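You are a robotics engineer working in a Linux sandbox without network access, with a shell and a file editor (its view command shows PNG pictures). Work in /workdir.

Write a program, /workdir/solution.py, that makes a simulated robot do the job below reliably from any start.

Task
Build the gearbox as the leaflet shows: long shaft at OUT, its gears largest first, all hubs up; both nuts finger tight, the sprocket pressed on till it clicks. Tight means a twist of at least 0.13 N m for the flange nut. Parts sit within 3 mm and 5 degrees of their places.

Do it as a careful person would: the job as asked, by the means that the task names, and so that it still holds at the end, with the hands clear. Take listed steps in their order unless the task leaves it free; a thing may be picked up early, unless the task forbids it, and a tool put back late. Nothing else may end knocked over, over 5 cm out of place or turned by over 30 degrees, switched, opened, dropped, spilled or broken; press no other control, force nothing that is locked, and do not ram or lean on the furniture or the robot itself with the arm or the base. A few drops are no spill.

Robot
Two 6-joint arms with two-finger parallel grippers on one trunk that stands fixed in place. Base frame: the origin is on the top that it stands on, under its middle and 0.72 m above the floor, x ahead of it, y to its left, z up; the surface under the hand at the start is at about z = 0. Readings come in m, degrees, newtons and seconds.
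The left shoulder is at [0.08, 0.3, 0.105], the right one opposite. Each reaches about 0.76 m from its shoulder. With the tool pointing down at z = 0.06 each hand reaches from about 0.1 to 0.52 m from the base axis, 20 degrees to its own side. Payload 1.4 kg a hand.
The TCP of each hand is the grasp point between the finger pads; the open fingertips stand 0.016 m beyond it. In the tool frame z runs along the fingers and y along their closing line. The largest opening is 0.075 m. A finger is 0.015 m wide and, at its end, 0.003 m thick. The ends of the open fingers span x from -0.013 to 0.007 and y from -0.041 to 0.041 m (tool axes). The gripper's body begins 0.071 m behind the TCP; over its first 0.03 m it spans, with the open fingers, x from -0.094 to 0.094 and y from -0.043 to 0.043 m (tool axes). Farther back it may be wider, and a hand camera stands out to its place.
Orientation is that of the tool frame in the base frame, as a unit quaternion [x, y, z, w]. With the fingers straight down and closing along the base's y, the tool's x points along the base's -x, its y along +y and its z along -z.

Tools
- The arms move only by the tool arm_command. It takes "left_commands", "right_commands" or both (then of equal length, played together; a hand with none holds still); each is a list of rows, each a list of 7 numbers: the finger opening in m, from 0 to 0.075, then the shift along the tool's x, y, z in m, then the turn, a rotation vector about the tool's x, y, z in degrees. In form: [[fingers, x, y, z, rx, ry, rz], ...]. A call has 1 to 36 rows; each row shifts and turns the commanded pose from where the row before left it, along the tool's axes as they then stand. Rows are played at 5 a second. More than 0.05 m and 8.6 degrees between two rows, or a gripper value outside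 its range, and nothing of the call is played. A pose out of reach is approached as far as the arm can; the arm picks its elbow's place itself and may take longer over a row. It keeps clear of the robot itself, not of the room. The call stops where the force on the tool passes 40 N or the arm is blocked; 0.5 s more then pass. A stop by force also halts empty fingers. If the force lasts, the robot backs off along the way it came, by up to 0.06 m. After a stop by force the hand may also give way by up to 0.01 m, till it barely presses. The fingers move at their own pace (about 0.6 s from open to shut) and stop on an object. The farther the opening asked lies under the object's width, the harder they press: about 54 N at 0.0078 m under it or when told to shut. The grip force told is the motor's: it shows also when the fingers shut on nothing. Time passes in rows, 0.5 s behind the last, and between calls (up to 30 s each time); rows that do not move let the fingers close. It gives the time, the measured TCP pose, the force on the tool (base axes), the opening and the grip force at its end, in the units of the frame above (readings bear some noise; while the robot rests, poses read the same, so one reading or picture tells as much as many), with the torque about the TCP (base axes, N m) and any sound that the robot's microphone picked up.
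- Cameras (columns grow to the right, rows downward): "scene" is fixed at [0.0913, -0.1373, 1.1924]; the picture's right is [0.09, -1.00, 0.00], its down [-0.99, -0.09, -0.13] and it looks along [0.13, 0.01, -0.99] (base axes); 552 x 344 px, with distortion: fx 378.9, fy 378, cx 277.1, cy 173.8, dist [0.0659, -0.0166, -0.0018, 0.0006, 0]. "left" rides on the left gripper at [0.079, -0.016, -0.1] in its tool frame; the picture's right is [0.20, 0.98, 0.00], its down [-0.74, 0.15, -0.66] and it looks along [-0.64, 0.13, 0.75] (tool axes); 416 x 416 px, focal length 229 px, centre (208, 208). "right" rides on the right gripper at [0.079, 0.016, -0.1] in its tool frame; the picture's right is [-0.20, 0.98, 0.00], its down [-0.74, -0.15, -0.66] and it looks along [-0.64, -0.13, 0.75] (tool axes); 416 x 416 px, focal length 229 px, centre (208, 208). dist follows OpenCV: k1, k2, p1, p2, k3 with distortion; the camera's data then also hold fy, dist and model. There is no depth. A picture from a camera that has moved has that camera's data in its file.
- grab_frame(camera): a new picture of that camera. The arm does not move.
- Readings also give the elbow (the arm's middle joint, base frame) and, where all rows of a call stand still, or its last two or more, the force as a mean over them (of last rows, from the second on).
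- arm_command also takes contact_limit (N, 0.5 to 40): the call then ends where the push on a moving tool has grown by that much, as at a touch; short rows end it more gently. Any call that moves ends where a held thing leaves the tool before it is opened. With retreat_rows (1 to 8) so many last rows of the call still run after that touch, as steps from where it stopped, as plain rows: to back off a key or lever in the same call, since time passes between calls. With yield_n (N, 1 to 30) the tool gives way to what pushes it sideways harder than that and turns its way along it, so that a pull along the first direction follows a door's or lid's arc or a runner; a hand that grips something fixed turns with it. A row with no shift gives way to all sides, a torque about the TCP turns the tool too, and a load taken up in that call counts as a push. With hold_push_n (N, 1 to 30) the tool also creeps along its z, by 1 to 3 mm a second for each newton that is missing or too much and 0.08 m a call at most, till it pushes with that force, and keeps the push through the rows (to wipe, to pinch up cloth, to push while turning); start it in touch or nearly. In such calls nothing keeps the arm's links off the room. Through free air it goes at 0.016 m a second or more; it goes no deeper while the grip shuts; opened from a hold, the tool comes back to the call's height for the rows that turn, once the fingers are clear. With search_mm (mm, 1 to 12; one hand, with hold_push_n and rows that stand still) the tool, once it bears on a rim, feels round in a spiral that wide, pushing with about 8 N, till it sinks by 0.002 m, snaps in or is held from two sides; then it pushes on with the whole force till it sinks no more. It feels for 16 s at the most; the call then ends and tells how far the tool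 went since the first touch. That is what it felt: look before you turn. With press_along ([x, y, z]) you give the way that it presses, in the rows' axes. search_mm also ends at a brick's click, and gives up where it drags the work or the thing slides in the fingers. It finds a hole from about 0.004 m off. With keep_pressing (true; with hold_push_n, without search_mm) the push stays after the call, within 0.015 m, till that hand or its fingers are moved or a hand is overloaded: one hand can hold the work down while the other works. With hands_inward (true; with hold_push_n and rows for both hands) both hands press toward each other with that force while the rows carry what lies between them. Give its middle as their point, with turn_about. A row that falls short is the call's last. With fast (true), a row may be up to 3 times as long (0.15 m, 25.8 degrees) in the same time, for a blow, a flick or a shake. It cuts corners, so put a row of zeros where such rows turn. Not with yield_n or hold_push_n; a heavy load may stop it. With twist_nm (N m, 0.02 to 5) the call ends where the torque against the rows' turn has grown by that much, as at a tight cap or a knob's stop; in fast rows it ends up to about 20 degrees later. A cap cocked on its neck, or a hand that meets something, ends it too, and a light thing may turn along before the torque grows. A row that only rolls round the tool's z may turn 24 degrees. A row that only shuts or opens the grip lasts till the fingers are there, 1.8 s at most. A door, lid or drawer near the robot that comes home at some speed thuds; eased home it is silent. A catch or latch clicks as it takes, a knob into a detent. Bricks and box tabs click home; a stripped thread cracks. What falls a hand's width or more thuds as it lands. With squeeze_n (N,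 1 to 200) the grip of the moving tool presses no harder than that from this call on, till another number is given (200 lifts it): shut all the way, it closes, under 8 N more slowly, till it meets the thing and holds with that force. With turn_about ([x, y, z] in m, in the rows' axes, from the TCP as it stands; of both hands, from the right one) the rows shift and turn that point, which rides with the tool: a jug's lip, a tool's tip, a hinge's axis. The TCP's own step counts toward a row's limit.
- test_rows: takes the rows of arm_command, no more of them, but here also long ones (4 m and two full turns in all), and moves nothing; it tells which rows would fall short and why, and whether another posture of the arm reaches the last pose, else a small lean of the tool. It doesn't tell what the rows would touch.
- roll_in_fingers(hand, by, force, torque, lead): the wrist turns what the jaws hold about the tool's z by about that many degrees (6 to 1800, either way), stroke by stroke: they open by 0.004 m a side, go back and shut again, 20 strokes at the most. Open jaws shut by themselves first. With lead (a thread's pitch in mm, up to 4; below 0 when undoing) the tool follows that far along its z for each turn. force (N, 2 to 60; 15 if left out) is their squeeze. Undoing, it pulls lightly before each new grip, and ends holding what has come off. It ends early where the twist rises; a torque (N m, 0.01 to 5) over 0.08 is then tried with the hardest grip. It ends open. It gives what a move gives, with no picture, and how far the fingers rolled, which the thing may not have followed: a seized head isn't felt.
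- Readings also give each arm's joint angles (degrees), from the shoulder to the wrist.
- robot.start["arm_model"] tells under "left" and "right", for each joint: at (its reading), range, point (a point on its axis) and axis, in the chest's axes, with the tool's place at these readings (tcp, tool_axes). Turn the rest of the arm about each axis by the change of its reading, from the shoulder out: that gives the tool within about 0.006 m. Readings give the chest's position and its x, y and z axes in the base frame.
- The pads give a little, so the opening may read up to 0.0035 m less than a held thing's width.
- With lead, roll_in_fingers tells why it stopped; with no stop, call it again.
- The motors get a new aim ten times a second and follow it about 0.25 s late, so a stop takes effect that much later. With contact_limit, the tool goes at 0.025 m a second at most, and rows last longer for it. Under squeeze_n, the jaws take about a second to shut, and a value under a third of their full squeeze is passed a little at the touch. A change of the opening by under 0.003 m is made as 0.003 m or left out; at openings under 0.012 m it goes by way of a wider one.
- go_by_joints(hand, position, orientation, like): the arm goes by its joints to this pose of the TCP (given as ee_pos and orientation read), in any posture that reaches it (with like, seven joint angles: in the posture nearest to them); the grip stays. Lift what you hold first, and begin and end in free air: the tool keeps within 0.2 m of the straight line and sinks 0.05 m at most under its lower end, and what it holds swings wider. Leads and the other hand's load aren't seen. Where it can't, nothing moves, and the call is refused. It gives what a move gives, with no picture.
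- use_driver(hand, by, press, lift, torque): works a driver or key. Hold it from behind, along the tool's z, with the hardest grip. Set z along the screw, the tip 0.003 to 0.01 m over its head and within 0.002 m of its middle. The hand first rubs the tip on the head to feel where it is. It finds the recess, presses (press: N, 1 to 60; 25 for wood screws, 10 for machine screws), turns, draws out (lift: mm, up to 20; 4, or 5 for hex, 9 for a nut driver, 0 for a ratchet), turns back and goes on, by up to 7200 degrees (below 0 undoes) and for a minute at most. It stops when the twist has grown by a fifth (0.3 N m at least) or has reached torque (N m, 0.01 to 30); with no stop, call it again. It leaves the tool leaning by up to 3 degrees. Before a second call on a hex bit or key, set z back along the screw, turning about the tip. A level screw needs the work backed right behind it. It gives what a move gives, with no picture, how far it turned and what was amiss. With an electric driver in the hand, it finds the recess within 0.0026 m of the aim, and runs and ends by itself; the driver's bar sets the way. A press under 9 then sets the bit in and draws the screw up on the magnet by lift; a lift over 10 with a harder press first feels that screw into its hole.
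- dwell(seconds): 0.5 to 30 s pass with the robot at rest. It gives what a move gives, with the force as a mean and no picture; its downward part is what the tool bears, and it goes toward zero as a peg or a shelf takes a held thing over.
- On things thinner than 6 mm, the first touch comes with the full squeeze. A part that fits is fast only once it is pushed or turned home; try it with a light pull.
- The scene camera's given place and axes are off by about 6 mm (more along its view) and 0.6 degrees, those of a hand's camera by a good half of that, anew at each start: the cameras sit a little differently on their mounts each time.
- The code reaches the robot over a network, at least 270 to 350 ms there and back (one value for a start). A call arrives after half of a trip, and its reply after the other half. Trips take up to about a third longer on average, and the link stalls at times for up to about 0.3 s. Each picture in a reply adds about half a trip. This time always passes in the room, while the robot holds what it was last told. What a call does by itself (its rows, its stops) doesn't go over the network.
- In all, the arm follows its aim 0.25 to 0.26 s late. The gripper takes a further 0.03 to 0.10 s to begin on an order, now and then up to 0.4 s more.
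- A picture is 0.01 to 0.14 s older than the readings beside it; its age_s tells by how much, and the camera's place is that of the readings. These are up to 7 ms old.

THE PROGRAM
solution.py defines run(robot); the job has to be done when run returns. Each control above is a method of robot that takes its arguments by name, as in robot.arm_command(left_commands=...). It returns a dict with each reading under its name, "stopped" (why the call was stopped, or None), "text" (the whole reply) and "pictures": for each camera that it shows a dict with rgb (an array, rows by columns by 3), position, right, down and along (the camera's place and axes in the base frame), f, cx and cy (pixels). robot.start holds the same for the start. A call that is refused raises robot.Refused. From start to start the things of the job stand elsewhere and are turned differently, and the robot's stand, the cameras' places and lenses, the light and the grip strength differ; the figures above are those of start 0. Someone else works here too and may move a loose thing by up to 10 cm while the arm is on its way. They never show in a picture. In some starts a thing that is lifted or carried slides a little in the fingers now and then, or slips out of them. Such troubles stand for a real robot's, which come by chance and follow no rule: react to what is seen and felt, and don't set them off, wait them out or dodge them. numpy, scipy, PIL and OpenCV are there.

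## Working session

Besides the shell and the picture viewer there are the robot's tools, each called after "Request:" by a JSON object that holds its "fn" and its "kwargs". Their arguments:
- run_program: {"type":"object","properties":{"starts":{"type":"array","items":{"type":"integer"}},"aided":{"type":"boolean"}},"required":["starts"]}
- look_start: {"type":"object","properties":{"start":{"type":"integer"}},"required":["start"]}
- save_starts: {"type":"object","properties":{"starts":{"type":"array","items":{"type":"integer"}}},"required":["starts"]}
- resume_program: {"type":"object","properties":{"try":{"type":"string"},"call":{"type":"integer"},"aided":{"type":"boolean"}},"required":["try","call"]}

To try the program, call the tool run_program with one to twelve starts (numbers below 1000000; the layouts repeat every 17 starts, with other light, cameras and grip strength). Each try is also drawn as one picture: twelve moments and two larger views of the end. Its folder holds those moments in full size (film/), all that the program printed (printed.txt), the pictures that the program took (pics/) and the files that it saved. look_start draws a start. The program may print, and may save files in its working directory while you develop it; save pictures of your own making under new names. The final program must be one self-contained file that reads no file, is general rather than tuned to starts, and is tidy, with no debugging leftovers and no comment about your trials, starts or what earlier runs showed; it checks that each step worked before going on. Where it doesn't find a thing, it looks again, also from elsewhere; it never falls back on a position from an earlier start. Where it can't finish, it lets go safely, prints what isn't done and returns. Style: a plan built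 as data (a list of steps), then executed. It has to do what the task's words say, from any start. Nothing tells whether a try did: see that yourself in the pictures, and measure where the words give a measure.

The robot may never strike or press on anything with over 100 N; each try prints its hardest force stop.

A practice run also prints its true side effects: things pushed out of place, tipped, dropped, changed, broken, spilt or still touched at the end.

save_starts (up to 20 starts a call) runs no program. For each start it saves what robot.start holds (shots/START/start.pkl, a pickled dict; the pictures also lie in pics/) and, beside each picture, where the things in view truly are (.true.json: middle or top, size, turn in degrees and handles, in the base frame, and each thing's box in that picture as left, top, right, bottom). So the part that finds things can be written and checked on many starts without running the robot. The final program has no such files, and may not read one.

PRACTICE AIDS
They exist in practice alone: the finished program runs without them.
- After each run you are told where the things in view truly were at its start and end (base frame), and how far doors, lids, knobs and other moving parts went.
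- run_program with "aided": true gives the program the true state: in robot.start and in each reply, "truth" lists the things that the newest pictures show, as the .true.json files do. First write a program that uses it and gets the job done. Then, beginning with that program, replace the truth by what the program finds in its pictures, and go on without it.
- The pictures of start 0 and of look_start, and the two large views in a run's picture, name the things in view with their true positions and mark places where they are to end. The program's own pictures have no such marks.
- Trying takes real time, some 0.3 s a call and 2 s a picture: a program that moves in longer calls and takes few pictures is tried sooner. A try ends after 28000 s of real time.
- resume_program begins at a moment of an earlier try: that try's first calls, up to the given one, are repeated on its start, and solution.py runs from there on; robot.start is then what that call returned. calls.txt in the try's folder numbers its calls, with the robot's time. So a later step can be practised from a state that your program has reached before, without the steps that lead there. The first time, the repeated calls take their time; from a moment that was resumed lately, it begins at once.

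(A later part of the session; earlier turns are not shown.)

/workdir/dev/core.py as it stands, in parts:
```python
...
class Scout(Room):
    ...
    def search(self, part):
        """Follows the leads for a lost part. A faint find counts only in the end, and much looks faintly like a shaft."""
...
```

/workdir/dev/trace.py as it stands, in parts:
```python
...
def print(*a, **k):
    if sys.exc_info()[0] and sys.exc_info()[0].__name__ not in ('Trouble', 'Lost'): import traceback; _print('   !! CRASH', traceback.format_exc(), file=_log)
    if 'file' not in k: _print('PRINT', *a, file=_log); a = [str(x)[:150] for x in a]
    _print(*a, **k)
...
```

Request:
{"fn": "run_program", "kwargs": {"starts": [157,158,159,160,161,162,163,164,165,166,167,168], "aided": false}}

```text
start 157: the program ran to its end; ended at 1325 s after 628 calls; force stops 0; side effects: none; picture: runs/046_start157/film.png
truly, at the start (base frame, m): ball bearing middle [0.505, 0.505, 0.006], turned 150.0 degrees; short input shaft middle [0.51, 0.388, 0.059], turned -90.0 degrees; ball bearing middle [0.138, 0.432, 0.006], turned 80.0 degrees; long output shaft middle [0.51, 0.332, 0.07], turned -90.0 degrees; small red-hubbed gear middle [0.196, 0.237, 0.01], turned 171.0 degrees; large red-hubbed gear middle [0.234, -0.263, 0.01], turned 132.0 degrees; small yellow-hubbed gear middle [0.406, 0.48, 0.01], turned 117.0 degrees; large yellow-hubbed gear middle [0.117, 0.028, 0.01], turned -80.0 degrees; large blue-hubbed gear middle [0.292, 0.507, 0.01], turned -24.0 degrees; small blue-hubbed gear middle [0.321, -0.139, 0.01], turned 85.0 degrees; large green-hubbed gear middle [0.348, 0.362, 0.01], turned 94.0 degrees; small green-hubbed gear middle [0.415, 0.005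, 0.01], turned 106.0 degrees; bearing bridge middle [0.191, 0.15, 0.006], turned -165.0 degrees; flange nut middle [0.516, 0.011, 0.006], turned -96.0 degrees; flange nut middle [0.428, -0.051, 0.006], turned -21.0 degrees; drive sprocket middle [0.476, -0.216, 0.008], turned 133.0 degrees
truly, at the end (base frame, m): ball bearing middle [0.395, 0.185, 0.022], turned -155.0 degrees; short input shaft middle [0.395, 0.185, 0.067], turned -36.0 degrees; long output shaft middle [0.395, 0.135, 0.078], turned -96.0 degrees; small red-hubbed gear middle [0.395, 0.185, 0.041], turned 173.0 degrees; large red-hubbed gear middle [0.395, 0.135, 0.041], turned -141.0 degrees; small yellow-hubbed gear middle [0.395, 0.185, 0.06], turned 78.0 degrees; large yellow-hubbed gear middle [0.395, 0.135, 0.06], turned 0.0 degrees; large blue-hubbed gear middle [0.395, 0.185, 0.079], turned -80.0 degrees; small blue-hubbed gear middle [0.395, 0.135, 0.079], turned 107.0 degrees; large green-hubbed gear middle [0.395, 0.185, 0.098], turned 65.0 degrees; small green-hubbed gear middle [0.395, 0.135, 0.098], turned 129.0 degrees; bearing bridge middle [0.395, 0.16, 0.115], turned 90.0 degrees; flange nut middle [0.395, 0.072, 0.127], turned -140.0 degrees; flange nut middle [0.395, 0.248, 0.127], turned 10.0 degrees; drive sprocket middle [0.395, 0.135, 0.131], turned -147.0 degrees; clogged filter element middle [0.365, -0.805, 0.038], turned -90.0 degrees
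small red gear on the IN side: the small red gear is not where it was
The gearbox is built.

start 158: the program ran to its end; ended at 1793 s after 682 calls; force stops 0; side effects: none; picture: runs/046_start158/film.png
truly, at the start (base frame, m): ball bearing middle [0.616, 0.422, 0.006], turned -32.0 degrees; short input shaft middle [0.51, 0.388, 0.059], turned -90.0 degrees; ball bearing middle [0.587, 0.546, 0.006], turned 58.0 degrees; long output shaft middle [0.51, 0.332, 0.07], turned -90.0 degrees; small red-hubbed gear middle [0.264, 0.363, 0.01], turned 123.0 degrees; large red-hubbed gear middle [0.203, -0.234, 0.01], turned -174.0 degrees; small yellow-hubbed gear middle [0.373, 0.446, 0.01], turned -33.0 degrees; large yellow-hubbed gear middle [0.148, -0.082, 0.01], turned 45.0 degrees; large blue-hubbed gear middle [0.242, 0.511, 0.01], turned 158.0 degrees; small blue-hubbed gear middle [0.41, -0.151, 0.01], turned -7.0 degrees; large green-hubbed gear middle [0.254, 0.23, 0.01], turned 64.0 degrees; small green-hubbed gear middle [0.505, -0.063, 0.01], turned -162.0 degrees; bearing bridge middle [0.337, 0.017, 0.006], turned 172.0 degrees; flange nut middle [0.2, 0.151, 0.006], turned -99.0 degrees; flange nut middle [0.426, -0.066, 0.006], turned -51.0 degrees; drive sprocket middle [0.465, -0.235, 0.008], turned -92.0 degrees
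truly, at the end (base frame, m): short input shaft middle [0.395, 0.185, 0.067], turned -110.0 degrees; ball bearing middle [0.395, 0.185, 0.022], turned 2.0 degrees; long output shaft middle [0.395, 0.135, 0.078], turned -98.0 degrees; small red-hubbed gear middle [0.395, 0.185, 0.041], turned 104.0 degrees; large red-hubbed gear middle [0.395, 0.135, 0.041], turned -90.0 degrees; large yellow-hubbed gear middle [0.395, 0.135, 0.06], turned 127.0 degrees; large blue-hubbed gear middle [0.395, 0.185, 0.079], turned 108.0 degrees; small blue-hubbed gear middle [0.395, 0.135, 0.079], turned 21.0 degrees; large green-hubbed gear middle [0.395, 0.185, 0.098], turned 54.0 degrees; small green-hubbed gear middle [0.395, 0.135, 0.098], turned -137.0 degrees; bearing bridge middle [0.395, 0.159, 0.115], turned 90.0 degrees; flange nut middle [0.395, 0.248, 0.127], turned -109.0 degrees; flange nut middle [0.395, 0.072, 0.127], turned -78.0 degrees; drive sprocket middle [0.395, 0.135, 0.131], turned -11.0 degrees; clogged filter element middle [0.365, -0.805, 0.038], turned -90.0 degrees; clean filter element middle [0.28, -0.905, 0.038], turned -90.0 degrees
long shaft on the OUT side: the long shaft is not where it was
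sprocket on the OUT side: the sprocket is not where it was
The gearbox is built.

start 159: the program ran to its end; ended at 1464 s after 631 calls; force stops 0; side effects: none; picture: runs/046_start159/film.png
truly, at the start (base frame, m): ball bearing middle [0.676, 0.404, 0.006], turned 92.0 degrees; short input shaft middle [0.51, 0.388, 0.059], turned -90.0 degrees; ball bearing middle [0.599, 0.61, 0.006], turned 85.0 degrees; long output shaft middle [0.51, 0.332, 0.07], turned -90.0 degrees; small red-hubbed gear middle [0.145, 0.248, 0.01], turned 4.0 degrees; large red-hubbed gear middle [0.226, -0.164, 0.01], turned -102.0 degrees; small yellow-hubbed gear middle [0.457, 0.438, 0.01], turned -91.0 degrees; large yellow-hubbed gear middle [0.157, -0.032, 0.01], turned 171.0 degrees; large blue-hubbed gear middle [0.284, 0.479, 0.01], turned 68.0 degrees; small blue-hubbed gear middle [0.337, -0.249, 0.01], turned 58.0 degrees; large green-hubbed gear middle [0.386, 0.331, 0.01], turned 52.0 degrees; small green-hubbed gear middle [0.368, -0.045, 0.01], turned -6.0 degrees; bearing bridge middle [0.239, 0.115, 0.006], turned -39.0 degrees; flange nut middle [0.505, 0.175, 0.006], turned 148.0 degrees; flange nut middle [0.338, -0.116, 0.006], turned 119.0 degrees; drive sprocket middle [0.493, 0.065, 0.008], turned 176.0 degrees
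truly, at the end (base frame, m): ball bearing middle [0.395, 0.185, 0.022], turned 40.0 degrees; short input shaft middle [0.395, 0.185, 0.067], turned 128.0 degrees; long output shaft middle [0.396, 0.135, 0.078], turned -99.0 degrees; small red-hubbed gear middle [0.395, 0.185, 0.041], turned -23.0 degrees; large red-hubbed gear middle [0.396, 0.135, 0.041], turned -21.0 degrees; small yellow-hubbed gear middle [0.396, 0.185, 0.06], turned -111.0 degrees; large yellow-hubbed gear middle [0.395, 0.135, 0.06], turned -114.0 degrees; large blue-hubbed gear middle [0.396, 0.185, 0.079], turned 32.0 degrees; small blue-hubbed gear middle [0.396, 0.135, 0.079], turned 125.0 degrees; large green-hubbed gear middle [0.395, 0.185, 0.098], turned 27.0 degrees; small green-hubbed gear middle [0.396, 0.135, 0.098], turned 7.0 degrees; bearing bridge middle [0.395, 0.16, 0.115], turned -90.0 degrees; flange nut middle [0.395, 0.248, 0.127], turned -143.0 degrees; flange nut middle [0.395, 0.072, 0.127], turned 100.0 degrees; drive sprocket middle [0.396, 0.135, 0.131], turned 136.0 degrees; clogged filter element middle [0.365, -0.805, 0.038], turned -90.0 degrees
bridge: the left arm was stopped: stopped in row 5 (left hand): the held thing left the tool; the commanded pose is now the measured one
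The gearbox is built.

start 160: the program ran to its end; ended at 1565 s after 659 calls; force stops 0; side effects: none; picture: runs/046_start160/film.png
truly, at the start (base frame, m): ball bearing middle [0.484, 0.18, 0.006], turned -108.0 degrees; short input shaft middle [0.51, -0.012, 0.059], turned -90.0 degrees; ball bearing middle [0.545, 0.081, 0.006], turned -72.0 degrees; long output shaft middle [0.51, -0.068, 0.07], turned -90.0 degrees; small red-hubbed gear middle [0.308, -0.086, 0.01], turned -6.0 degrees; large red-hubbed gear middle [0.144, -0.56, 0.01], turned -20.0 degrees; small yellow-hubbed gear middle [0.374, 0.067, 0.01], turned 153.0 degrees; large yellow-hubbed gear middle [0.194, -0.413, 0.01], turned 25.0 degrees; large blue-hubbed gear middle [0.148, -0.031, 0.01], turned -141.0 degrees; small blue-hubbed gear middle [0.34, -0.618, 0.01], turned -149.0 degrees; large green-hubbed gear middle [0.417, -0.066, 0.01], turned 162.0 degrees; small green-hubbed gear middle [0.496, -0.323, 0.01], turned -171.0 degrees; bearing bridge middle [0.165, -0.172, 0.006], turned -19.0 degrees; flange nut middle [0.156, -0.28, 0.006], turned -95.0 degrees; flange nut middle [0.289, -0.27, 0.006], turned 119.0 degrees; drive sprocket middle [0.498, -0.565, 0.008], turned 135.0 degrees
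truly, at the end (base frame, m): ball bearing middle [0.395, -0.215, 0.022], turned 111.0 degrees; short input shaft middle [0.395, -0.215, 0.067], turned -69.0 degrees; long output shaft middle [0.395, -0.265, 0.078], turned -96.0 degrees; small red-hubbed gear middle [0.396, -0.215, 0.041], turned -2.0 degrees; large red-hubbed gear middle [0.396, -0.265, 0.041], turned 64.0 degrees; small yellow-hubbed gear middle [0.396, -0.215, 0.06], turned 155.0 degrees; large yellow-hubbed gear middle [0.395, -0.265, 0.06], turned 98.0 degrees; large blue-hubbed gear middle [0.395, -0.215, 0.079], turned -177.0 degrees; small blue-hubbed gear middle [0.395, -0.265, 0.079], turned -59.0 degrees; large green-hubbed gear middle [0.395, -0.215, 0.098], turned 148.0 degrees; small green-hubbed gear middle [0.395, -0.265, 0.098], turned -174.0 degrees; bearing bridge middle [0.395, -0.24, 0.115], turned -90.0 degrees; flange nut middle [0.395, -0.152, 0.127], turned -78.0 degrees; flange nut middle [0.395, -0.328, 0.127], turned 72.0 degrees; drive sprocket middle [0.395, -0.265, 0.131], turned 172.0 degrees
The gearbox is built.

start 161: the program ran to its end; ended at 1422 s after 647 calls; force stops 0; side effects: none; picture: runs/046_start161/film.png
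truly, at the start (base frame, m): ball bearing middle [0.516, 0.235, 0.006], turned -165.0 degrees; short input shaft middle [0.51, 0.388, 0.059], turned -90.0 degrees; ball bearing middle [0.404, 0.345, 0.006], turned -112.0 degrees; long output shaft middle [0.51, 0.332, 0.07], turned -90.0 degrees; small red-hubbed gear middle [0.225, 0.36, 0.01], turned -116.0 degrees; large red-hubbed gear middle [0.284, -0.083, 0.01], turned -109.0 degrees; small yellow-hubbed gear middle [0.351, 0.458, 0.01], turned -151.0 degrees; large yellow-hubbed gear middle [0.118, 0.013, 0.01], turned 79.0 degrees; large blue-hubbed gear middle [0.232, 0.447, 0.01], turned 46.0 degrees; large green-hubbed gear middle [0.306, 0.308, 0.01], turned -87.0 degrees; small green-hubbed gear middle [0.379, 0.014, 0.01], turned 134.0 degrees; bearing bridge middle [0.25, 0.132, 0.006], turned 82.0 degrees; flange nut middle [0.512, 0.111, 0.006], turned -123.0 degrees; flange nut middle [0.559, 0.127, 0.006], turned 4.0 degrees; drive sprocket middle [0.555, -0.238, 0.008], turned 158.0 degrees; leaflet middle [0.688, 0.175, 0.133], turned -90.0 degrees
truly, at the end (base frame, m): ball bearing middle [0.395, 0.185, 0.022], turned -139.0 degrees; short input shaft middle [0.395, 0.185, 0.067], turned 157.0 degrees; long output shaft middle [0.395, 0.135, 0.078], turned -96.0 degrees; small red-hubbed gear middle [0.395, 0.185, 0.041], turned -134.0 degrees; large red-hubbed gear middle [0.395, 0.135, 0.041], turned -30.0 degrees; small yellow-hubbed gear middle [0.395, 0.185, 0.06], turned -141.0 degrees; large yellow-hubbed gear middle [0.395, 0.135, 0.06], turned 176.0 degrees; large blue-hubbed gear middle [0.395, 0.185, 0.079], turned 38.0 degrees; small blue-hubbed gear middle [0.395,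 0.135, 0.079], turned -30.0 degrees; large green-hubbed gear middle [0.395, 0.185, 0.098], turned -123.0 degrees; small green-hubbed gear middle [0.394, 0.135, 0.098], turned -178.0 degrees; bearing bridge middle [0.395, 0.16, 0.115], turned 90.0 degrees; flange nut middle [0.395, 0.248, 0.127], turned -51.0 degrees; flange nut middle [0.395, 0.072, 0.127], turned -82.0 degrees; drive sprocket middle [0.395, 0.135, 0.131], turned -123.0 degrees; clogged filter element middle [0.365, -0.805, 0.038], turned -90.0 degrees
small red gear on the IN side: the left arm was stopped: stopped in row 4 (left hand): the held thing left the tool; the commanded pose is now the measured one
small blue gear on the OUT side: the small blue gear is not where it was
The gearbox is built.

start 162: the program ran to its end; ended at 1545 s after 693 calls; force stops 0; side effects: none; picture: runs/046_start162/film.png
truly, at the start (base frame, m): ball bearing middle [0.823, 0.235, 0.006], turned -177.0 degrees; short input shaft middle [0.635, 0.197, 0.059], turned -135.0 degrees; ball bearing middle [0.69, 0.345, 0.006], turned -44.0 degrees; long output shaft middle [0.595, 0.157, 0.07], turned -135.0 degrees; small red-hubbed gear middle [0.375, 0.416, 0.01], turned 178.0 degrees; large red-hubbed gear middle [0.105, 0.148, 0.01], turned 61.0 degrees; small yellow-hubbed gear middle [0.464, 0.335, 0.01], turned -87.0 degrees; large yellow-hubbed gear middle [0.211, 0.175, 0.01], turned -48.0 degrees; large blue-hubbed gear middle [0.467, 0.485, 0.01], turned 86.0 degrees; small blue-hubbed gear middle [0.265, -0.14, 0.01], turned 86.0 degrees; large green-hubbed gear middle [0.517, 0.248, 0.01], turned 164.0 degrees; bearing bridge middle [0.278, 0.296, 0.006], turned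 -82.0 degrees; drive sprocket middle [0.194, -0.229, 0.008], turned 167.0 degrees; leaflet middle [0.503, -0.148, 0.133], turned -132.0 degrees
truly, at the end (base frame, m): ball bearing middle [0.411, 0.134, 0.022], turned -179.0 degrees; short input shaft middle [0.411, 0.134, 0.067], turned -126.0 degrees; long output shaft middle [0.375, 0.099, 0.078], turned -179.0 degrees; small red-hubbed gear middle [0.411, 0.134, 0.041], turned 151.0 degrees; large red-hubbed gear middle [0.375, 0.099, 0.041], turned 78.0 degrees; small yellow-hubbed gear middle [0.411, 0.135, 0.06], turned -90.0 degrees; large yellow-hubbed gear middle [0.375, 0.099, 0.06], turned -69.0 degrees; large blue-hubbed gear middle [0.411, 0.135, 0.079], turned 50.0 degrees; small blue-hubbed gear middle [0.375, 0.099, 0.079], turned -175.0 degrees; large green-hubbed gear middle [0.411, 0.134, 0.098], turned 145.0 degrees; small green-hubbed gear middle [0.374, 0.099, 0.098], turned 91.0 degrees; bearing bridge middle [0.393, 0.117, 0.115], turned 45.0 degrees; flange nut middle [0.455, 0.179, 0.127], turned -59.0 degrees; flange nut middle [0.33, 0.054, 0.127], turned -28.0 degrees; drive sprocket middle [0.375, 0.099, 0.131], turned -75.0 degrees; leaflet middle [0.503, -0.148, 0.133], turned -132.0 degrees
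short shaft on the IN side: the short shaft does not go in
The gearbox is built.

start 163: the program ran to its end; ended at 1444 s after 670 calls; force stops 0; side effects: none; picture: runs/046_start163/film.png
truly, at the start (base frame, m): ball bearing middle [0.477, 0.512, 0.006], turned 39.0 degrees; short input shaft middle [0.51, 0.388, 0.059], turned -90.0 degrees; ball bearing middle [0.61, 0.55, 0.006], turned 48.0 degrees; long output shaft middle [0.51, 0.332, 0.07], turned -90.0 degrees; small red-hubbed gear middle [0.28, 0.323, 0.01], turned 163.0 degrees; large red-hubbed gear middle [0.208, -0.198, 0.01], turned 122.0 degrees; small yellow-hubbed gear middle [0.404, 0.483, 0.01], turned -40.0 degrees; large yellow-hubbed gear middle [0.286, 0.018, 0.01], turned -90.0 degrees; large blue-hubbed gear middle [0.245, 0.47, 0.01], turned -34.0 degrees; small blue-hubbed gear middle [0.485, -0.17, 0.01], turned 5.0 degrees; large green-hubbed gear middle [0.356, 0.32, 0.01], turned -4.0 degrees; small green-hubbed gear middle [0.444, -0.082, 0.01], turned 63.0 degrees; bearing bridge middle [0.198, 0.175, 0.006], turned 19.0 degrees; flange nut middle [0.539, 0.008, 0.006], turned -67.0 degrees; flange nut middle [0.217, 0.022, 0.006], turned -118.0 degrees; drive sprocket middle [0.483, -0.279, 0.008], turned -52.0 degrees
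truly, at the end (base frame, m): short input shaft middle [0.395, 0.185, 0.067], turned -39.0 degrees; ball bearing middle [0.395, 0.185, 0.022], turned -16.0 degrees; long output shaft middle [0.396, 0.135, 0.078], turned -98.0 degrees; small red-hubbed gear middle [0.395, 0.185, 0.041], turned 154.0 degrees; large red-hubbed gear middle [0.396, 0.135, 0.041], turned -157.0 degrees; large yellow-hubbed gear middle [0.395, 0.135, 0.06], turned -45.0 degrees; large blue-hubbed gear middle [0.395, 0.185, 0.079], turned -87.0 degrees; small blue-hubbed gear middle [0.396, 0.135, 0.079], turned 79.0 degrees; large green-hubbed gear middle [0.395, 0.185, 0.098], turned -40.0 degrees; small green-hubbed gear middle [0.395, 0.135, 0.098], turned 92.0 degrees; bearing bridge middle [0.395, 0.16, 0.115], turned -90.0 degrees; flange nut middle [0.395, 0.072, 0.127], turned 45.0 degrees; flange nut middle [0.395, 0.248, 0.127], turned -49.0 degrees; drive sprocket middle [0.396, 0.135, 0.131], turned 43.0 degrees; clogged filter element middle [0.365, -0.805, 0.038], turned -90.0 degrees; clean filter element middle [0.28, -0.905, 0.038], turned -90.0 degrees
The gearbox is built.

start 164: the program ran to its end; ended at 1588 s after 702 calls; force stops 0; side effects: none; picture: runs/046_start164/film.png
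truly, at the start (base frame, m): ball bearing middle [0.231, 0.408, 0.006], turned 125.0 degrees; short input shaft middle [0.46, 0.338, 0.059], turned -90.0 degrees; ball bearing middle [0.463, 0.205, 0.006], turned 80.0 degrees; long output shaft middle [0.46, 0.282, 0.07], turned -90.0 degrees; small red-hubbed gear middle [0.153, 0.162, 0.01], turned -125.0 degrees; large red-hubbed gear middle [0.188, -0.236, 0.01], turned -35.0 degrees; small yellow-hubbed gear middle [0.338, 0.422, 0.01], turned -88.0 degrees; large yellow-hubbed gear middle [0.129, -0.024, 0.01], turned -29.0 degrees; large blue-hubbed gear middle [0.183, 0.327, 0.01], turned 94.0 degrees; small blue-hubbed gear middle [0.399, -0.247, 0.01], turned 23.0 degrees; large green-hubbed gear middle [0.378, 0.289, 0.01], turned -161.0 degrees; small green-hubbed gear middle [0.258, -0.077, 0.01], turned 180.0 degrees; bearing bridge middle [0.407, -0.084, 0.006], turned -90.0 degrees; flange nut middle [0.459, 0.114, 0.006], turned -135.0 degrees; flange nut middle [0.403, -0.312, 0.006], turned -16.0 degrees; drive sprocket middle [0.588, -0.154, 0.008], turned 101.0 degrees
truly, at the end (base frame, m): short input shaft middle [0.345, 0.135, 0.067], turned -171.0 degrees; ball bearing middle [0.345, 0.135, 0.022], turned 28.0 degrees; long output shaft middle [0.345, 0.085, 0.078], turned -118.0 degrees; small red-hubbed gear middle [0.345, 0.135, 0.041], turned -63.0 degrees; large red-hubbed gear middle [0.345, 0.085, 0.041], turned 54.0 degrees; large yellow-hubbed gear middle [0.345, 0.085, 0.06], turned 46.0 degrees; large blue-hubbed gear middle [0.345, 0.135, 0.079], turned 37.0 degrees; small blue-hubbed gear middle [0.345, 0.085, 0.079], turned 96.0 degrees; large green-hubbed gear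 middle [0.345, 0.135, 0.098], turned 168.0 degrees; small green-hubbed gear middle [0.345, 0.085, 0.098], turned -158.0 degrees; bearing bridge middle [0.345, 0.11, 0.115], turned -90.0 degrees; flange nut middle [0.345, 0.198, 0.127], turned -60.0 degrees; flange nut middle [0.345, 0.022, 0.127], turned 50.0 degrees; drive sprocket middle [0.345, 0.085, 0.131], turned 110.0 degrees; clogged filter element middle [0.315, -0.855, 0.038], turned -90.0 degrees
bearing on the IN side: the bearing is not where it was
small red gear on the IN side: the left arm was stopped: stopped in row 5 (left hand): the held thing left the tool; the commanded pose is now the measured one
The gearbox is built.

start 165: the program ran to its end; ended at 1549 s after 651 calls; force stops 0; side effects: none; picture: runs/046_start165/film.png
truly, at the start (base frame, m): ball bearing middle [0.455, 0.189, 0.006], turned -96.0 degrees; short input shaft middle [0.46, 0.338, 0.059], turned -90.0 degrees; ball bearing middle [0.372, 0.433, 0.006], turned 46.0 degrees; long output shaft middle [0.46, 0.282, 0.07], turned -90.0 degrees; small red-hubbed gear middle [0.192, 0.33, 0.01], turned 171.0 degrees; large red-hubbed gear middle [0.184, -0.213, 0.01], turned 51.0 degrees; small yellow-hubbed gear middle [0.281, 0.465, 0.01], turned 163.0 degrees; large yellow-hubbed gear middle [0.099, 0.042, 0.01], turned 78.0 degrees; small blue-hubbed gear middle [0.329, -0.213, 0.01], turned -20.0 degrees; large green-hubbed gear middle [0.344, 0.333, 0.01], turned 100.0 degrees; small green-hubbed gear middle [0.395, -0.108, 0.01], turned -66.0 degrees; bearing bridge middle [0.116, 0.15, 0.006], turned 14.0 degrees; flange nut middle [0.252, 0.159, 0.006], turned -13.0 degrees; flange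 nut middle [0.247, 0.001, 0.006], turned -20.0 degrees; drive sprocket middle [0.461, -0.224, 0.008], turned -90.0 degrees; leaflet middle [0.635, 0.13, 0.133], turned -93.0 degrees
truly, at the end (base frame, m): ball bearing middle [0.345, 0.135, 0.022], turned -88.0 degrees; short input shaft middle [0.345, 0.135, 0.067], turned -165.0 degrees; long output shaft middle [0.345, 0.085, 0.078], turned -120.0 degrees; small red-hubbed gear middle [0.345, 0.135, 0.041], turned 100.0 degrees; large red-hubbed gear middle [0.345, 0.085, 0.041], turned 133.0 degrees; small yellow-hubbed gear middle [0.345, 0.135, 0.06], turned 176.0 degrees; large yellow-hubbed gear middle [0.345, 0.085, 0.06], turned 159.0 degrees; large blue-hubbed gear middle [0.345, 0.135, 0.079], turned 122.0 degrees; small blue-hubbed gear middle [0.345, 0.085, 0.079], turned 63.0 degrees; large green-hubbed gear middle [0.345, 0.135, 0.098], turned 78.0 degrees; small green-hubbed gear middle [0.345, 0.085, 0.098], turned -57.0 degrees; bearing bridge middle [0.345, 0.11, 0.115], turned -90.0 degrees; flange nut middle [0.345, 0.198, 0.127], turned -62.0 degrees; flange nut middle [0.345, 0.022, 0.127], turned -27.0 degrees; drive sprocket middle [0.345, 0.085, 0.131], turned -22.0 degrees; clogged filter element middle [0.315, -0.855, 0.038], turned -90.0 degrees
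The gearbox is built.

start 166: the program ran to its end; ended at 1454 s after 647 calls; force stops 0; side effects: none; picture: runs/046_start166/film.png
truly, at the start (base frame, m): ball bearing middle [0.34, 0.162, 0.006], turned -58.0 degrees; short input shaft middle [0.298, 0.069, 0.059], turned -45.0 degrees; ball bearing middle [0.111, 0.141, 0.006], turned -146.0 degrees; long output shaft middle [0.338, 0.03, 0.07], turned -45.0 degrees; small red-hubbed gear middle [0.178, -0.178, 0.01], turned 73.0 degrees; large red-hubbed gear middle [0.477, -0.555, 0.01], turned 172.0 degrees; small yellow-hubbed gear middle [0.142, 0.032, 0.01], turned 110.0 degrees; large yellow-hubbed gear middle [0.417, -0.458, 0.01], turned 87.0 degrees; large blue-hubbed gear middle [0.109, -0.076, 0.01], turned -76.0 degrees; small blue-hubbed gear middle [0.645, -0.394, 0.01], turned -56.0 degrees; large green-hubbed gear middle [0.274, -0.022, 0.01], turned -39.0 degrees; small green-hubbed gear middle [0.556, -0.35, 0.01], turned -29.0 degrees; bearing bridge middle [0.323, -0.283, 0.006], turned 137.0 degrees; flange nut middle [0.62, -0.187, 0.006], turned 151.0 degrees; drive sprocket middle [0.536, -0.208, 0.008], turned -71.0 degrees; leaflet middle [0.599, 0.028, 0.133], turned -46.0 degrees
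truly, at the end (base frame, m): ball bearing middle [0.361, -0.155, 0.022], turned -160.0 degrees; long output shaft middle [0.396, -0.191, 0.078], turned -75.0 degrees; large red-hubbed gear middle [0.396, -0.191, 0.041], turned -110.0 degrees; small yellow-hubbed gear middle [0.361, -0.155, 0.06], turned 119.0 degrees; large yellow-hubbed gear middle [0.396, -0.191, 0.06], turned 166.0 degrees; large blue-hubbed gear middle [0.361, -0.155, 0.079], turned -78.0 degrees; small blue-hubbed gear middle [0.397, -0.191, 0.079], turned -21.0 degrees; large green-hubbed gear middle [0.361, -0.155, 0.098], turned -77.0 degrees; bearing bridge middle [0.378, -0.173, 0.115], turned 135.0 degrees; flange nut middle [0.316, -0.111, 0.127], turned 115.0 degrees; flange nut middle [0.441, -0.235, 0.127], turned 145.0 degrees; drive sprocket middle [0.396, -0.191, 0.131], turned -23.0 degrees; leaflet middle [0.599, 0.028, 0.133], turned -46.0 degrees
bearing on the IN side: the right arm was stopped: stopped in row 5 (right hand): the held thing left the tool; the commanded pose is now the measured one
small green gear on the OUT side: the right arm was stopped: stopped in row 6 (right hand): the held thing left the tool; the commanded pose is now the measured one
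The gearbox is built.

start 167: the program ran to its end; ended at 1348 s after 589 calls; force stops 0; side effects: none; picture: runs/046_start167/film.png
truly, at the start (base frame, m): ball bearing middle [0.498, 0.456, 0.006], turned 122.0 degrees; ball bearing middle [0.647, 0.392, 0.006], turned -17.0 degrees; long output shaft middle [0.525, 0.157, 0.07], turned -135.0 degrees; small red-hubbed gear middle [0.361, 0.279, 0.01], turned 77.0 degrees; large red-hubbed gear middle [-0.087, 0.081, 0.01], turned -71.0 degrees; small yellow-hubbed gear middle [0.532, 0.37, 0.01], turned 152.0 degrees; large yellow-hubbed gear middle [0.1, 0.126, 0.01], turned -53.0 degrees; large blue-hubbed gear middle [0.421, 0.362, 0.01], turned 38.0 degrees; small blue-hubbed gear middle [0.163, -0.141, 0.01], turned 148.0 degrees; large green-hubbed gear middle [0.458, 0.249, 0.01], turned 97.0 degrees; small green-hubbed gear middle [0.162, 0.002, 0.01], turned -56.0 degrees; bearing bridge middle [0.229, 0.352, 0.006], turned -16.0 degrees; flange nut middle [0.117, 0.044, 0.006], turned -80.0 degrees; flange nut middle [0.208, 0.143, 0.006], turned -159.0 degrees; drive sprocket middle [0.327, -0.053, 0.008], turned -83.0 degrees; leaflet middle [0.517, -0.102, 0.133], turned -136.0 degrees
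truly, at the end (base frame, m): short input shaft middle [0.34, 0.134, 0.067], turned -107.0 degrees; ball bearing middle [0.34, 0.134, 0.022], turned -41.0 degrees; long output shaft middle [0.304, 0.099, 0.078], turned -142.0 degrees; small red-hubbed gear middle [0.34, 0.134, 0.041], turned 69.0 degrees; large red-hubbed gear middle [0.304, 0.099, 0.041], turned -3.0 degrees; large yellow-hubbed gear middle [0.304, 0.099, 0.06], turned -39.0 degrees; large blue-hubbed gear middle [0.34, 0.135, 0.079], turned 7.0 degrees; small blue-hubbed gear middle [0.304, 0.099, 0.079], turned 140.0 degrees; large green-hubbed gear middle [0.34, 0.135, 0.098], turned 81.0 degrees; small green-hubbed gear middle [0.304, 0.099, 0.098], turned 9.0 degrees; bearing bridge middle [0.322, 0.116, 0.115], turned 45.0 degrees; flange nut middle [0.26, 0.054, 0.127], turned -95.0 degrees; flange nut middle [0.384, 0.179, 0.127], turned -122.0 degrees; drive sprocket middle [0.304, 0.099, 0.131], turned -93.0 degrees; leaflet middle [0.517, -0.102, 0.133], turned -136.0 degrees
large red gear on the OUT side: no free way for the left arm
The gearbox is built.

start 168: the program ran to its end; ended at 1576 s after 664 calls; force stops 0; side effects: none; picture: runs/046_start168/film.png
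truly, at the start (base frame, m): ball bearing middle [0.488, 0.204, 0.006], turned -127.0 degrees; short input shaft middle [0.46, 0.338, 0.059], turned -90.0 degrees; ball bearing middle [0.344, 0.561, 0.006], turned 28.0 degrees; long output shaft middle [0.46, 0.282, 0.07], turned -90.0 degrees; small red-hubbed gear middle [0.269, 0.253, 0.01], turned -87.0 degrees; large red-hubbed gear middle [0.157, -0.23, 0.01], turned 169.0 degrees; small yellow-hubbed gear middle [0.452, 0.482, 0.01], turned 114.0 degrees; large yellow-hubbed gear middle [0.186, -0.096, 0.01], turned 122.0 degrees; large blue-hubbed gear middle [0.198, 0.452, 0.01], turned 113.0 degrees; small blue-hubbed gear middle [0.311, -0.053, 0.01], turned 136.0 degrees; large green-hubbed gear middle [0.351, 0.35, 0.01], turned -123.0 degrees; small green-hubbed gear middle [0.492, -0.001, 0.01], turned 51.0 degrees; bearing bridge middle [0.156, 0.115, 0.006], turned 50.0 degrees; flange nut middle [0.415, -0.233, 0.006], turned 79.0 degrees; flange nut middle [0.46, 0.084, 0.006], turned 66.0 degrees; drive sprocket middle [0.392, -0.304, 0.008], turned -14.0 degrees
truly, at the end (base frame, m): ball bearing middle [0.345, 0.135, 0.022], turned -43.0 degrees; short input shaft middle [0.345, 0.135, 0.067], turned -164.0 degrees; long output shaft middle [0.346, 0.085, 0.078], turned -120.0 degrees; small red-hubbed gear middle [0.345, 0.135, 0.041], turned -79.0 degrees; large red-hubbed gear middle [0.345, 0.085, 0.041], turned -20.0 degrees; large yellow-hubbed gear middle [0.346, 0.085, 0.06], turned -163.0 degrees; large blue-hubbed gear middle [0.345, 0.135, 0.079], turned 107.0 degrees; small blue-hubbed gear middle [0.345, 0.085, 0.079], turned 150.0 degrees; large green-hubbed gear middle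 [0.345, 0.135, 0.098], turned -160.0 degrees; small green-hubbed gear middle [0.346, 0.085, 0.098], turned 73.0 degrees; bearing bridge middle [0.346, 0.11, 0.115], turned 90.0 degrees; flange nut middle [0.345, 0.022, 0.127], turned -149.0 degrees; flange nut middle [0.345, 0.198, 0.127], turned 115.0 degrees; drive sprocket middle [0.346, 0.085, 0.131], turned 67.0 degrees; clogged filter element middle [0.315, -0.855, 0.038], turned -90.0 degrees; clean filter element middle [0.23, -0.955, 0.038], turned -90.0 degrees
The gearbox is built.
```

View /workdir/runs/046_start166/film.png

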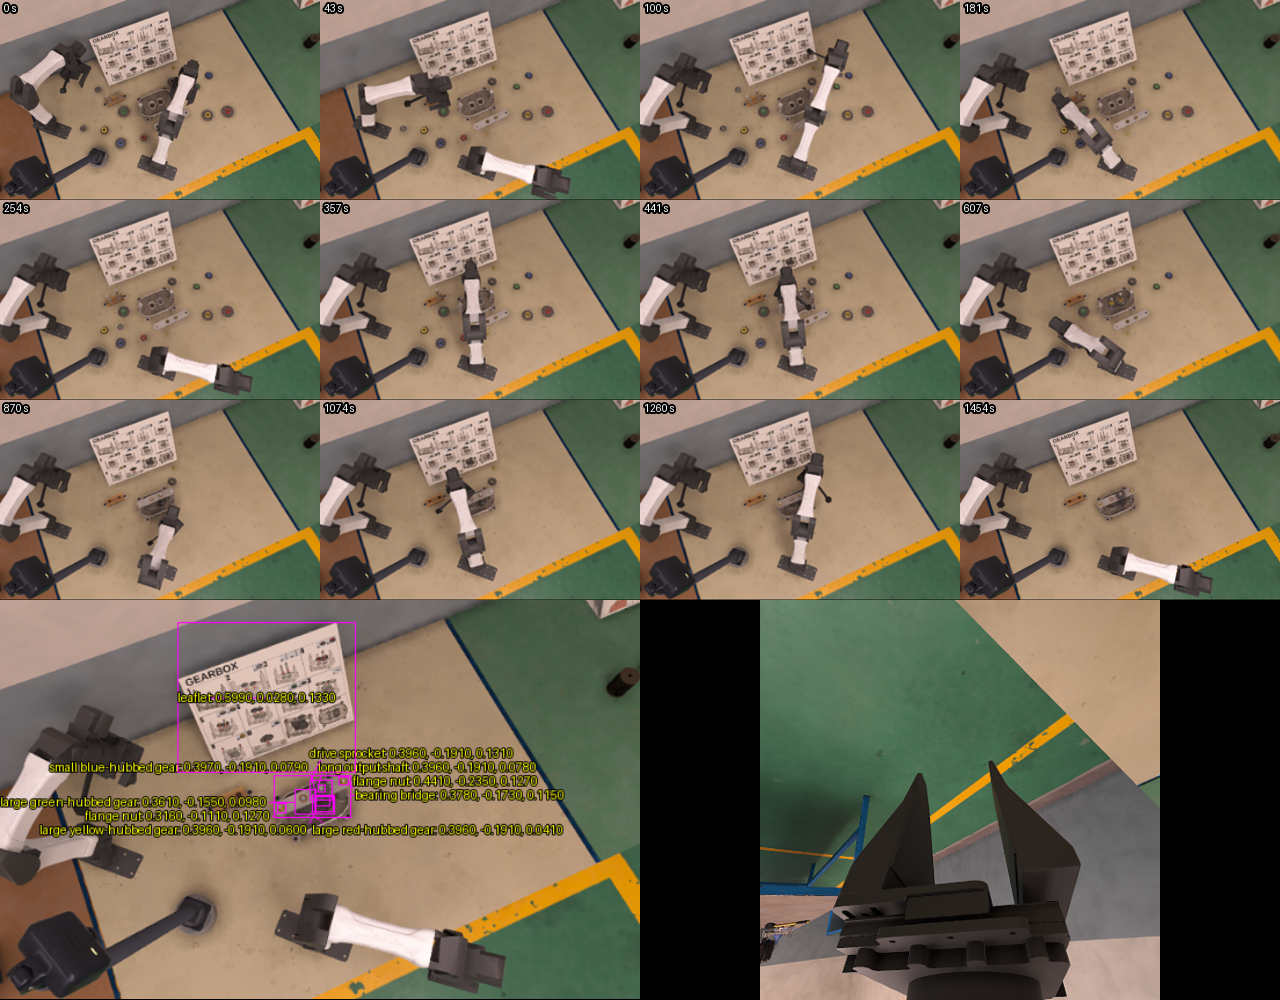

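```bash
cd /workdir; ls runs/046_start166 runs/046_start166/film; ls runs/046_start166/pics | tail -4; head -c 600 runs/046_start166/calls.txt; for n in 157 158 159 160 161 162 163 164 165 166 167 168; do echo -n "$n: "; grep -ci "twist" runs/046_start$n/calls.txt; done
```

```text
runs/046_start166:
calls.txt
film
film.png
pics
printed.txt
solution.py

runs/046_start166/film:
00_0s.png
01_43s.png
02_100s.png
03_181s.png
04_254s.png
05_357s.png
06_441s.png
07_607s.png
08_870s.png
09_1074s.png
10_1260s.png
11_1454s.png
686_right.json
686_right.png
697_right.json
697_right.png
1 2.6 s arm_command
2 5.8 s arm_command
3 7.3 s arm_command
4 7.7 s grab_frame
5 19.0 s arm_command
6 19.4 s grab_frame
7 22.3 s arm_command
8 22.6 s grab_frame
9 24.8 s arm_command
10 25.1 s grab_frame
11 27.3 s arm_command
12 27.7 s grab_frame
13 30.4 s arm_command
14 30.8 s grab_frame
15 37.5 s arm_command
16 41.0 s arm_command
17 42.2 s arm_command
18 42.6 s grab_frame
19 50.5 s arm_command
20 50.8 s grab_frame
21 59.4 s arm_command
22 59.8 s grab_frame
23 72.1 s arm_command
24 72.5 s grab_frame
25 80.2 s arm_command
26 80.5 s grab_frame
27 88.5 s arm_command
28 92.6 s arm_command
29 93.0 157: 0
158: 0
159: 0
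160: 0
161: 0
162: 0
163: 0
164: 0
165: 0
166: 0
167: 0
168: 0
```

```bash
cd /workdir && python - <<'E'
import glob,cv2,numpy as np,re
ims=[]
for n in range(157,169):
    f=sorted(glob.glob(f'runs/046_start{n}/film/11_*'))[0]
    im=cv2.resize(cv2.imread(f),(480,300),interpolation=cv2.INTER_AREA); cv2.putText(im,str(n),(4,18),0,.6,(0,255,255),2); ims.append(im)
cv2.imwrite('v/ends046.png',np.vstack([np.hstack(ims[i:i+3]) for i in range(0,12,3)]))
P=sorted(glob.glob('runs/046_start166/pics/*_right.png'),key=lambda f:int(re.search(r'(\d+)_right',f)[1]))
print(len(P),[re.search(r'(\d+)_right',f)[1] for f in P][-75:])
sel=P[-56:-26:3][:10]
ims=[]
for f in sel:
    im=cv2.resize(cv2.imread(f),(300,300),interpolation=cv2.INTER_AREA); cv2.putText(im,f.split('/')[-1][:-4],(4,18),0,.6,(0,255,255),2); ims.append(im)
cv2.imwrite('v/hand166.png',np.vstack([np.hstack(ims[i:i+5]) for i in range(0,10,5)]))
E
```

```text
130 ['294', '296', '299', '305', '310', '313', '321', '323', '327', '332', '336', '343', '347', '350', '356', '359', '361', '364', '372', '375', '378', '383', '385', '393', '396', '399', '410', '413', '416', '420', '424', '428', '435', '437', '440', '445', '449', '453', '459', '462', '464', '472', '476', '480', '482', '487', '493', '507', '520', '534', '548', '552', '556', '560', '563', '570', '577', '580', '584', '588', '591', '596', '610', '624', '637', '651', '655', '659', '663', '666', '675', '678', '682', '686', '697']
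```

View /workdir/v/ends046.png

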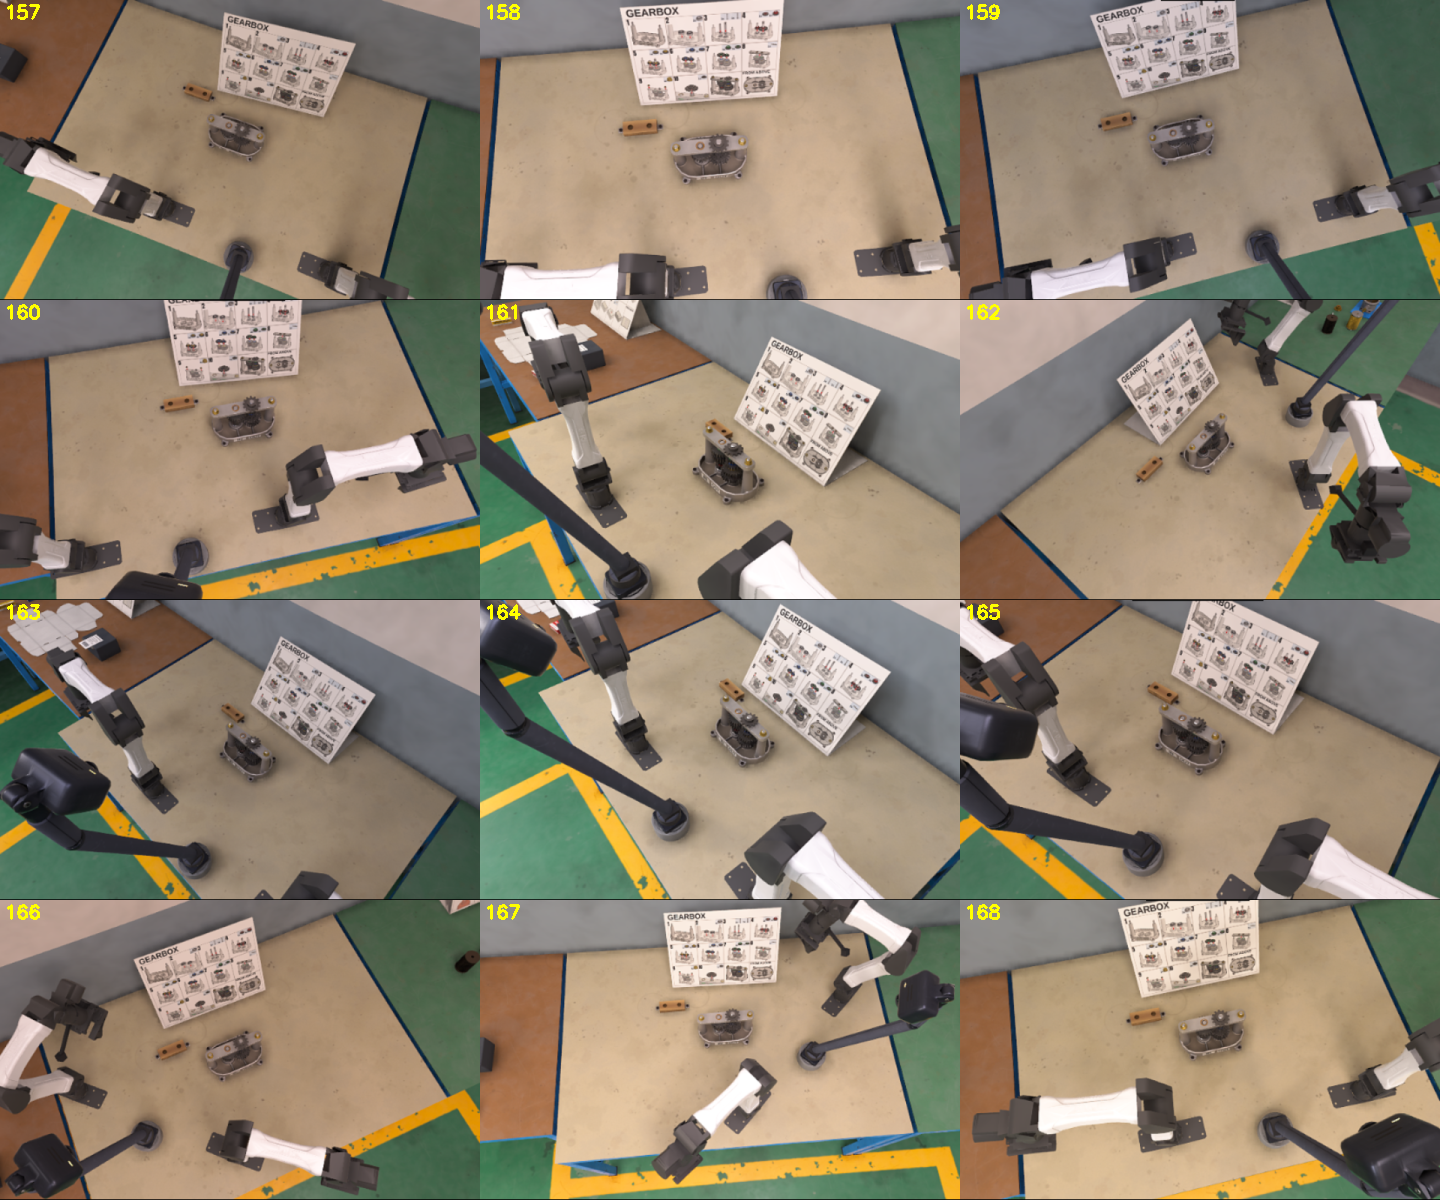

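View /workdir/v/hand166.png

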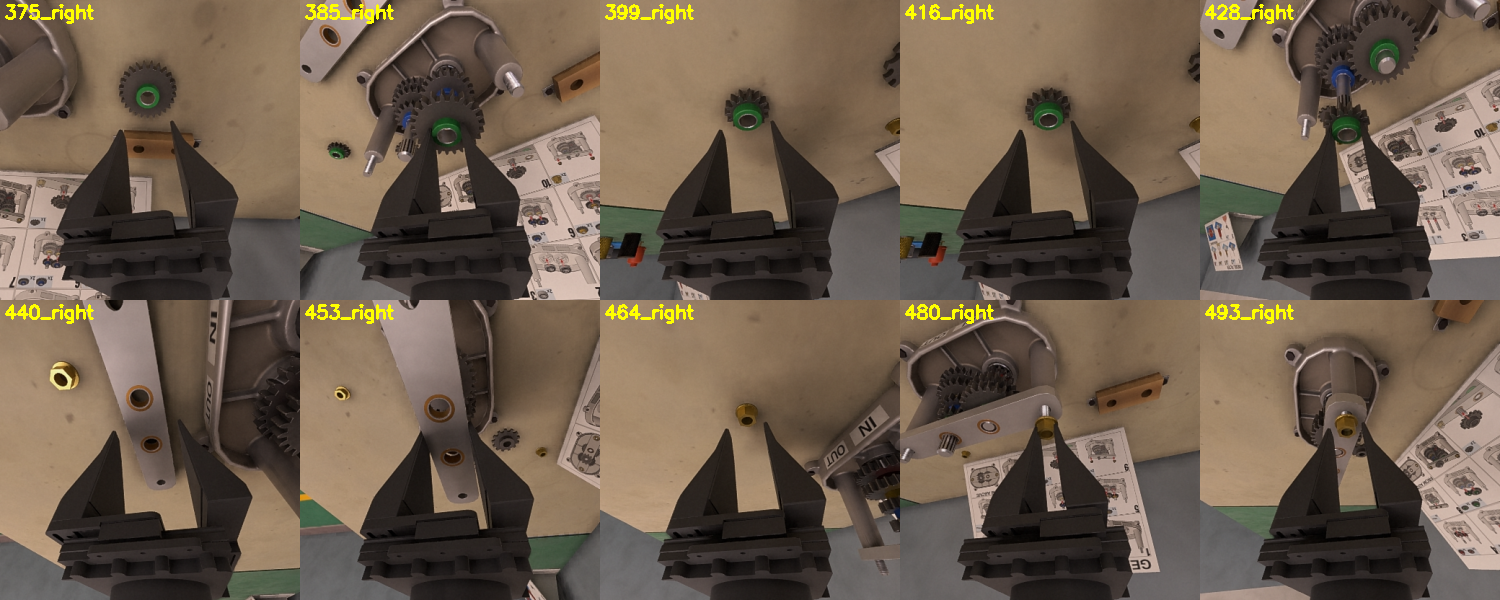

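View /workdir/runs/046_start166/pics/437_right.png

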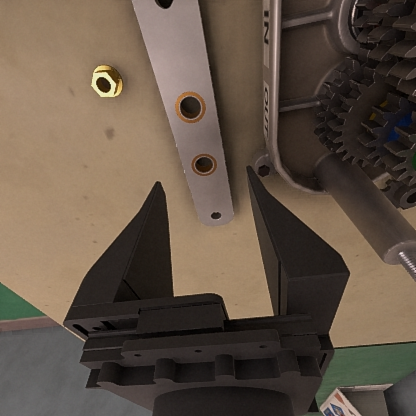

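```bash
cd /workdir && cmp solution.py runs/046_start168/solution.py && echo "same as the tried file"; grep -n "#" solution.py | grep -v "# -----" ; echo ---; grep -n -i -E "trial|earlier run|practice|aided|truth|start [0-9]|layout|debug|TODO|pickle|open\(" solution.py; echo ---; cat runs/046_*/printed.txt | sed 's/.*: the held thing left.*/SLIP/' | sort | uniq -c; grep -l "left the tool" runs/046_*/printed.txt | wc -l; grep -l "not where it was" runs/046_*/printed.txt | wc -l
```

```text
same as the tried file
195:# Shapes are given in mm, with the origin in the middle of the thing's foot. An edge
196:# point is a row: place, tangent, outward normal, and the contrast. That is inside minus
197:# outside in brightness, red over green and blue over yellow; then a bright line; then
198:# a step in brightness of either sign.
524:GLINT_TRUST = 0.03  # a bright line on a rounded edge wanders with the light
1670:        found, each = [], 16 if part.kind == "nut" else 4  # the votes hardly tell which way up so small a part lies
1912:        if misjudged:  # too wide means that the tips met a flange, too narrow that they slid off the top
2213:        if self.look(arm, thing)[0] is False and thing.kind != "nut":  # the outline of a fallen nut is too unsure to go by
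---
---
      5 SLIP
     12 The gearbox is built.
      1 bearing on the IN side: the bearing is not where it was
      1 large red gear on the OUT side: no free way for the left arm
      1 long shaft on the OUT side: the long shaft is not where it was
      1 short shaft on the IN side: the short shaft does not go in
      1 small blue gear on the OUT side: the small blue gear is not where it was
      1 small red gear on the IN side: the small red gear is not where it was
      1 sprocket on the OUT side: the sprocket is not where it was
4
4
```

View /workdir/runs/046_start166/pics/435_right.png

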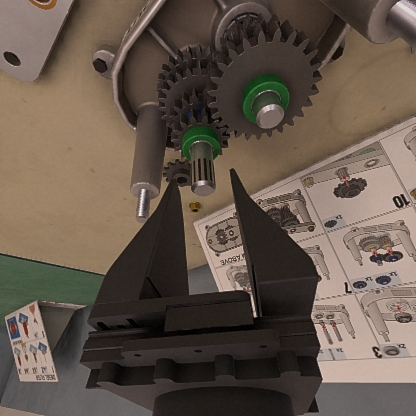

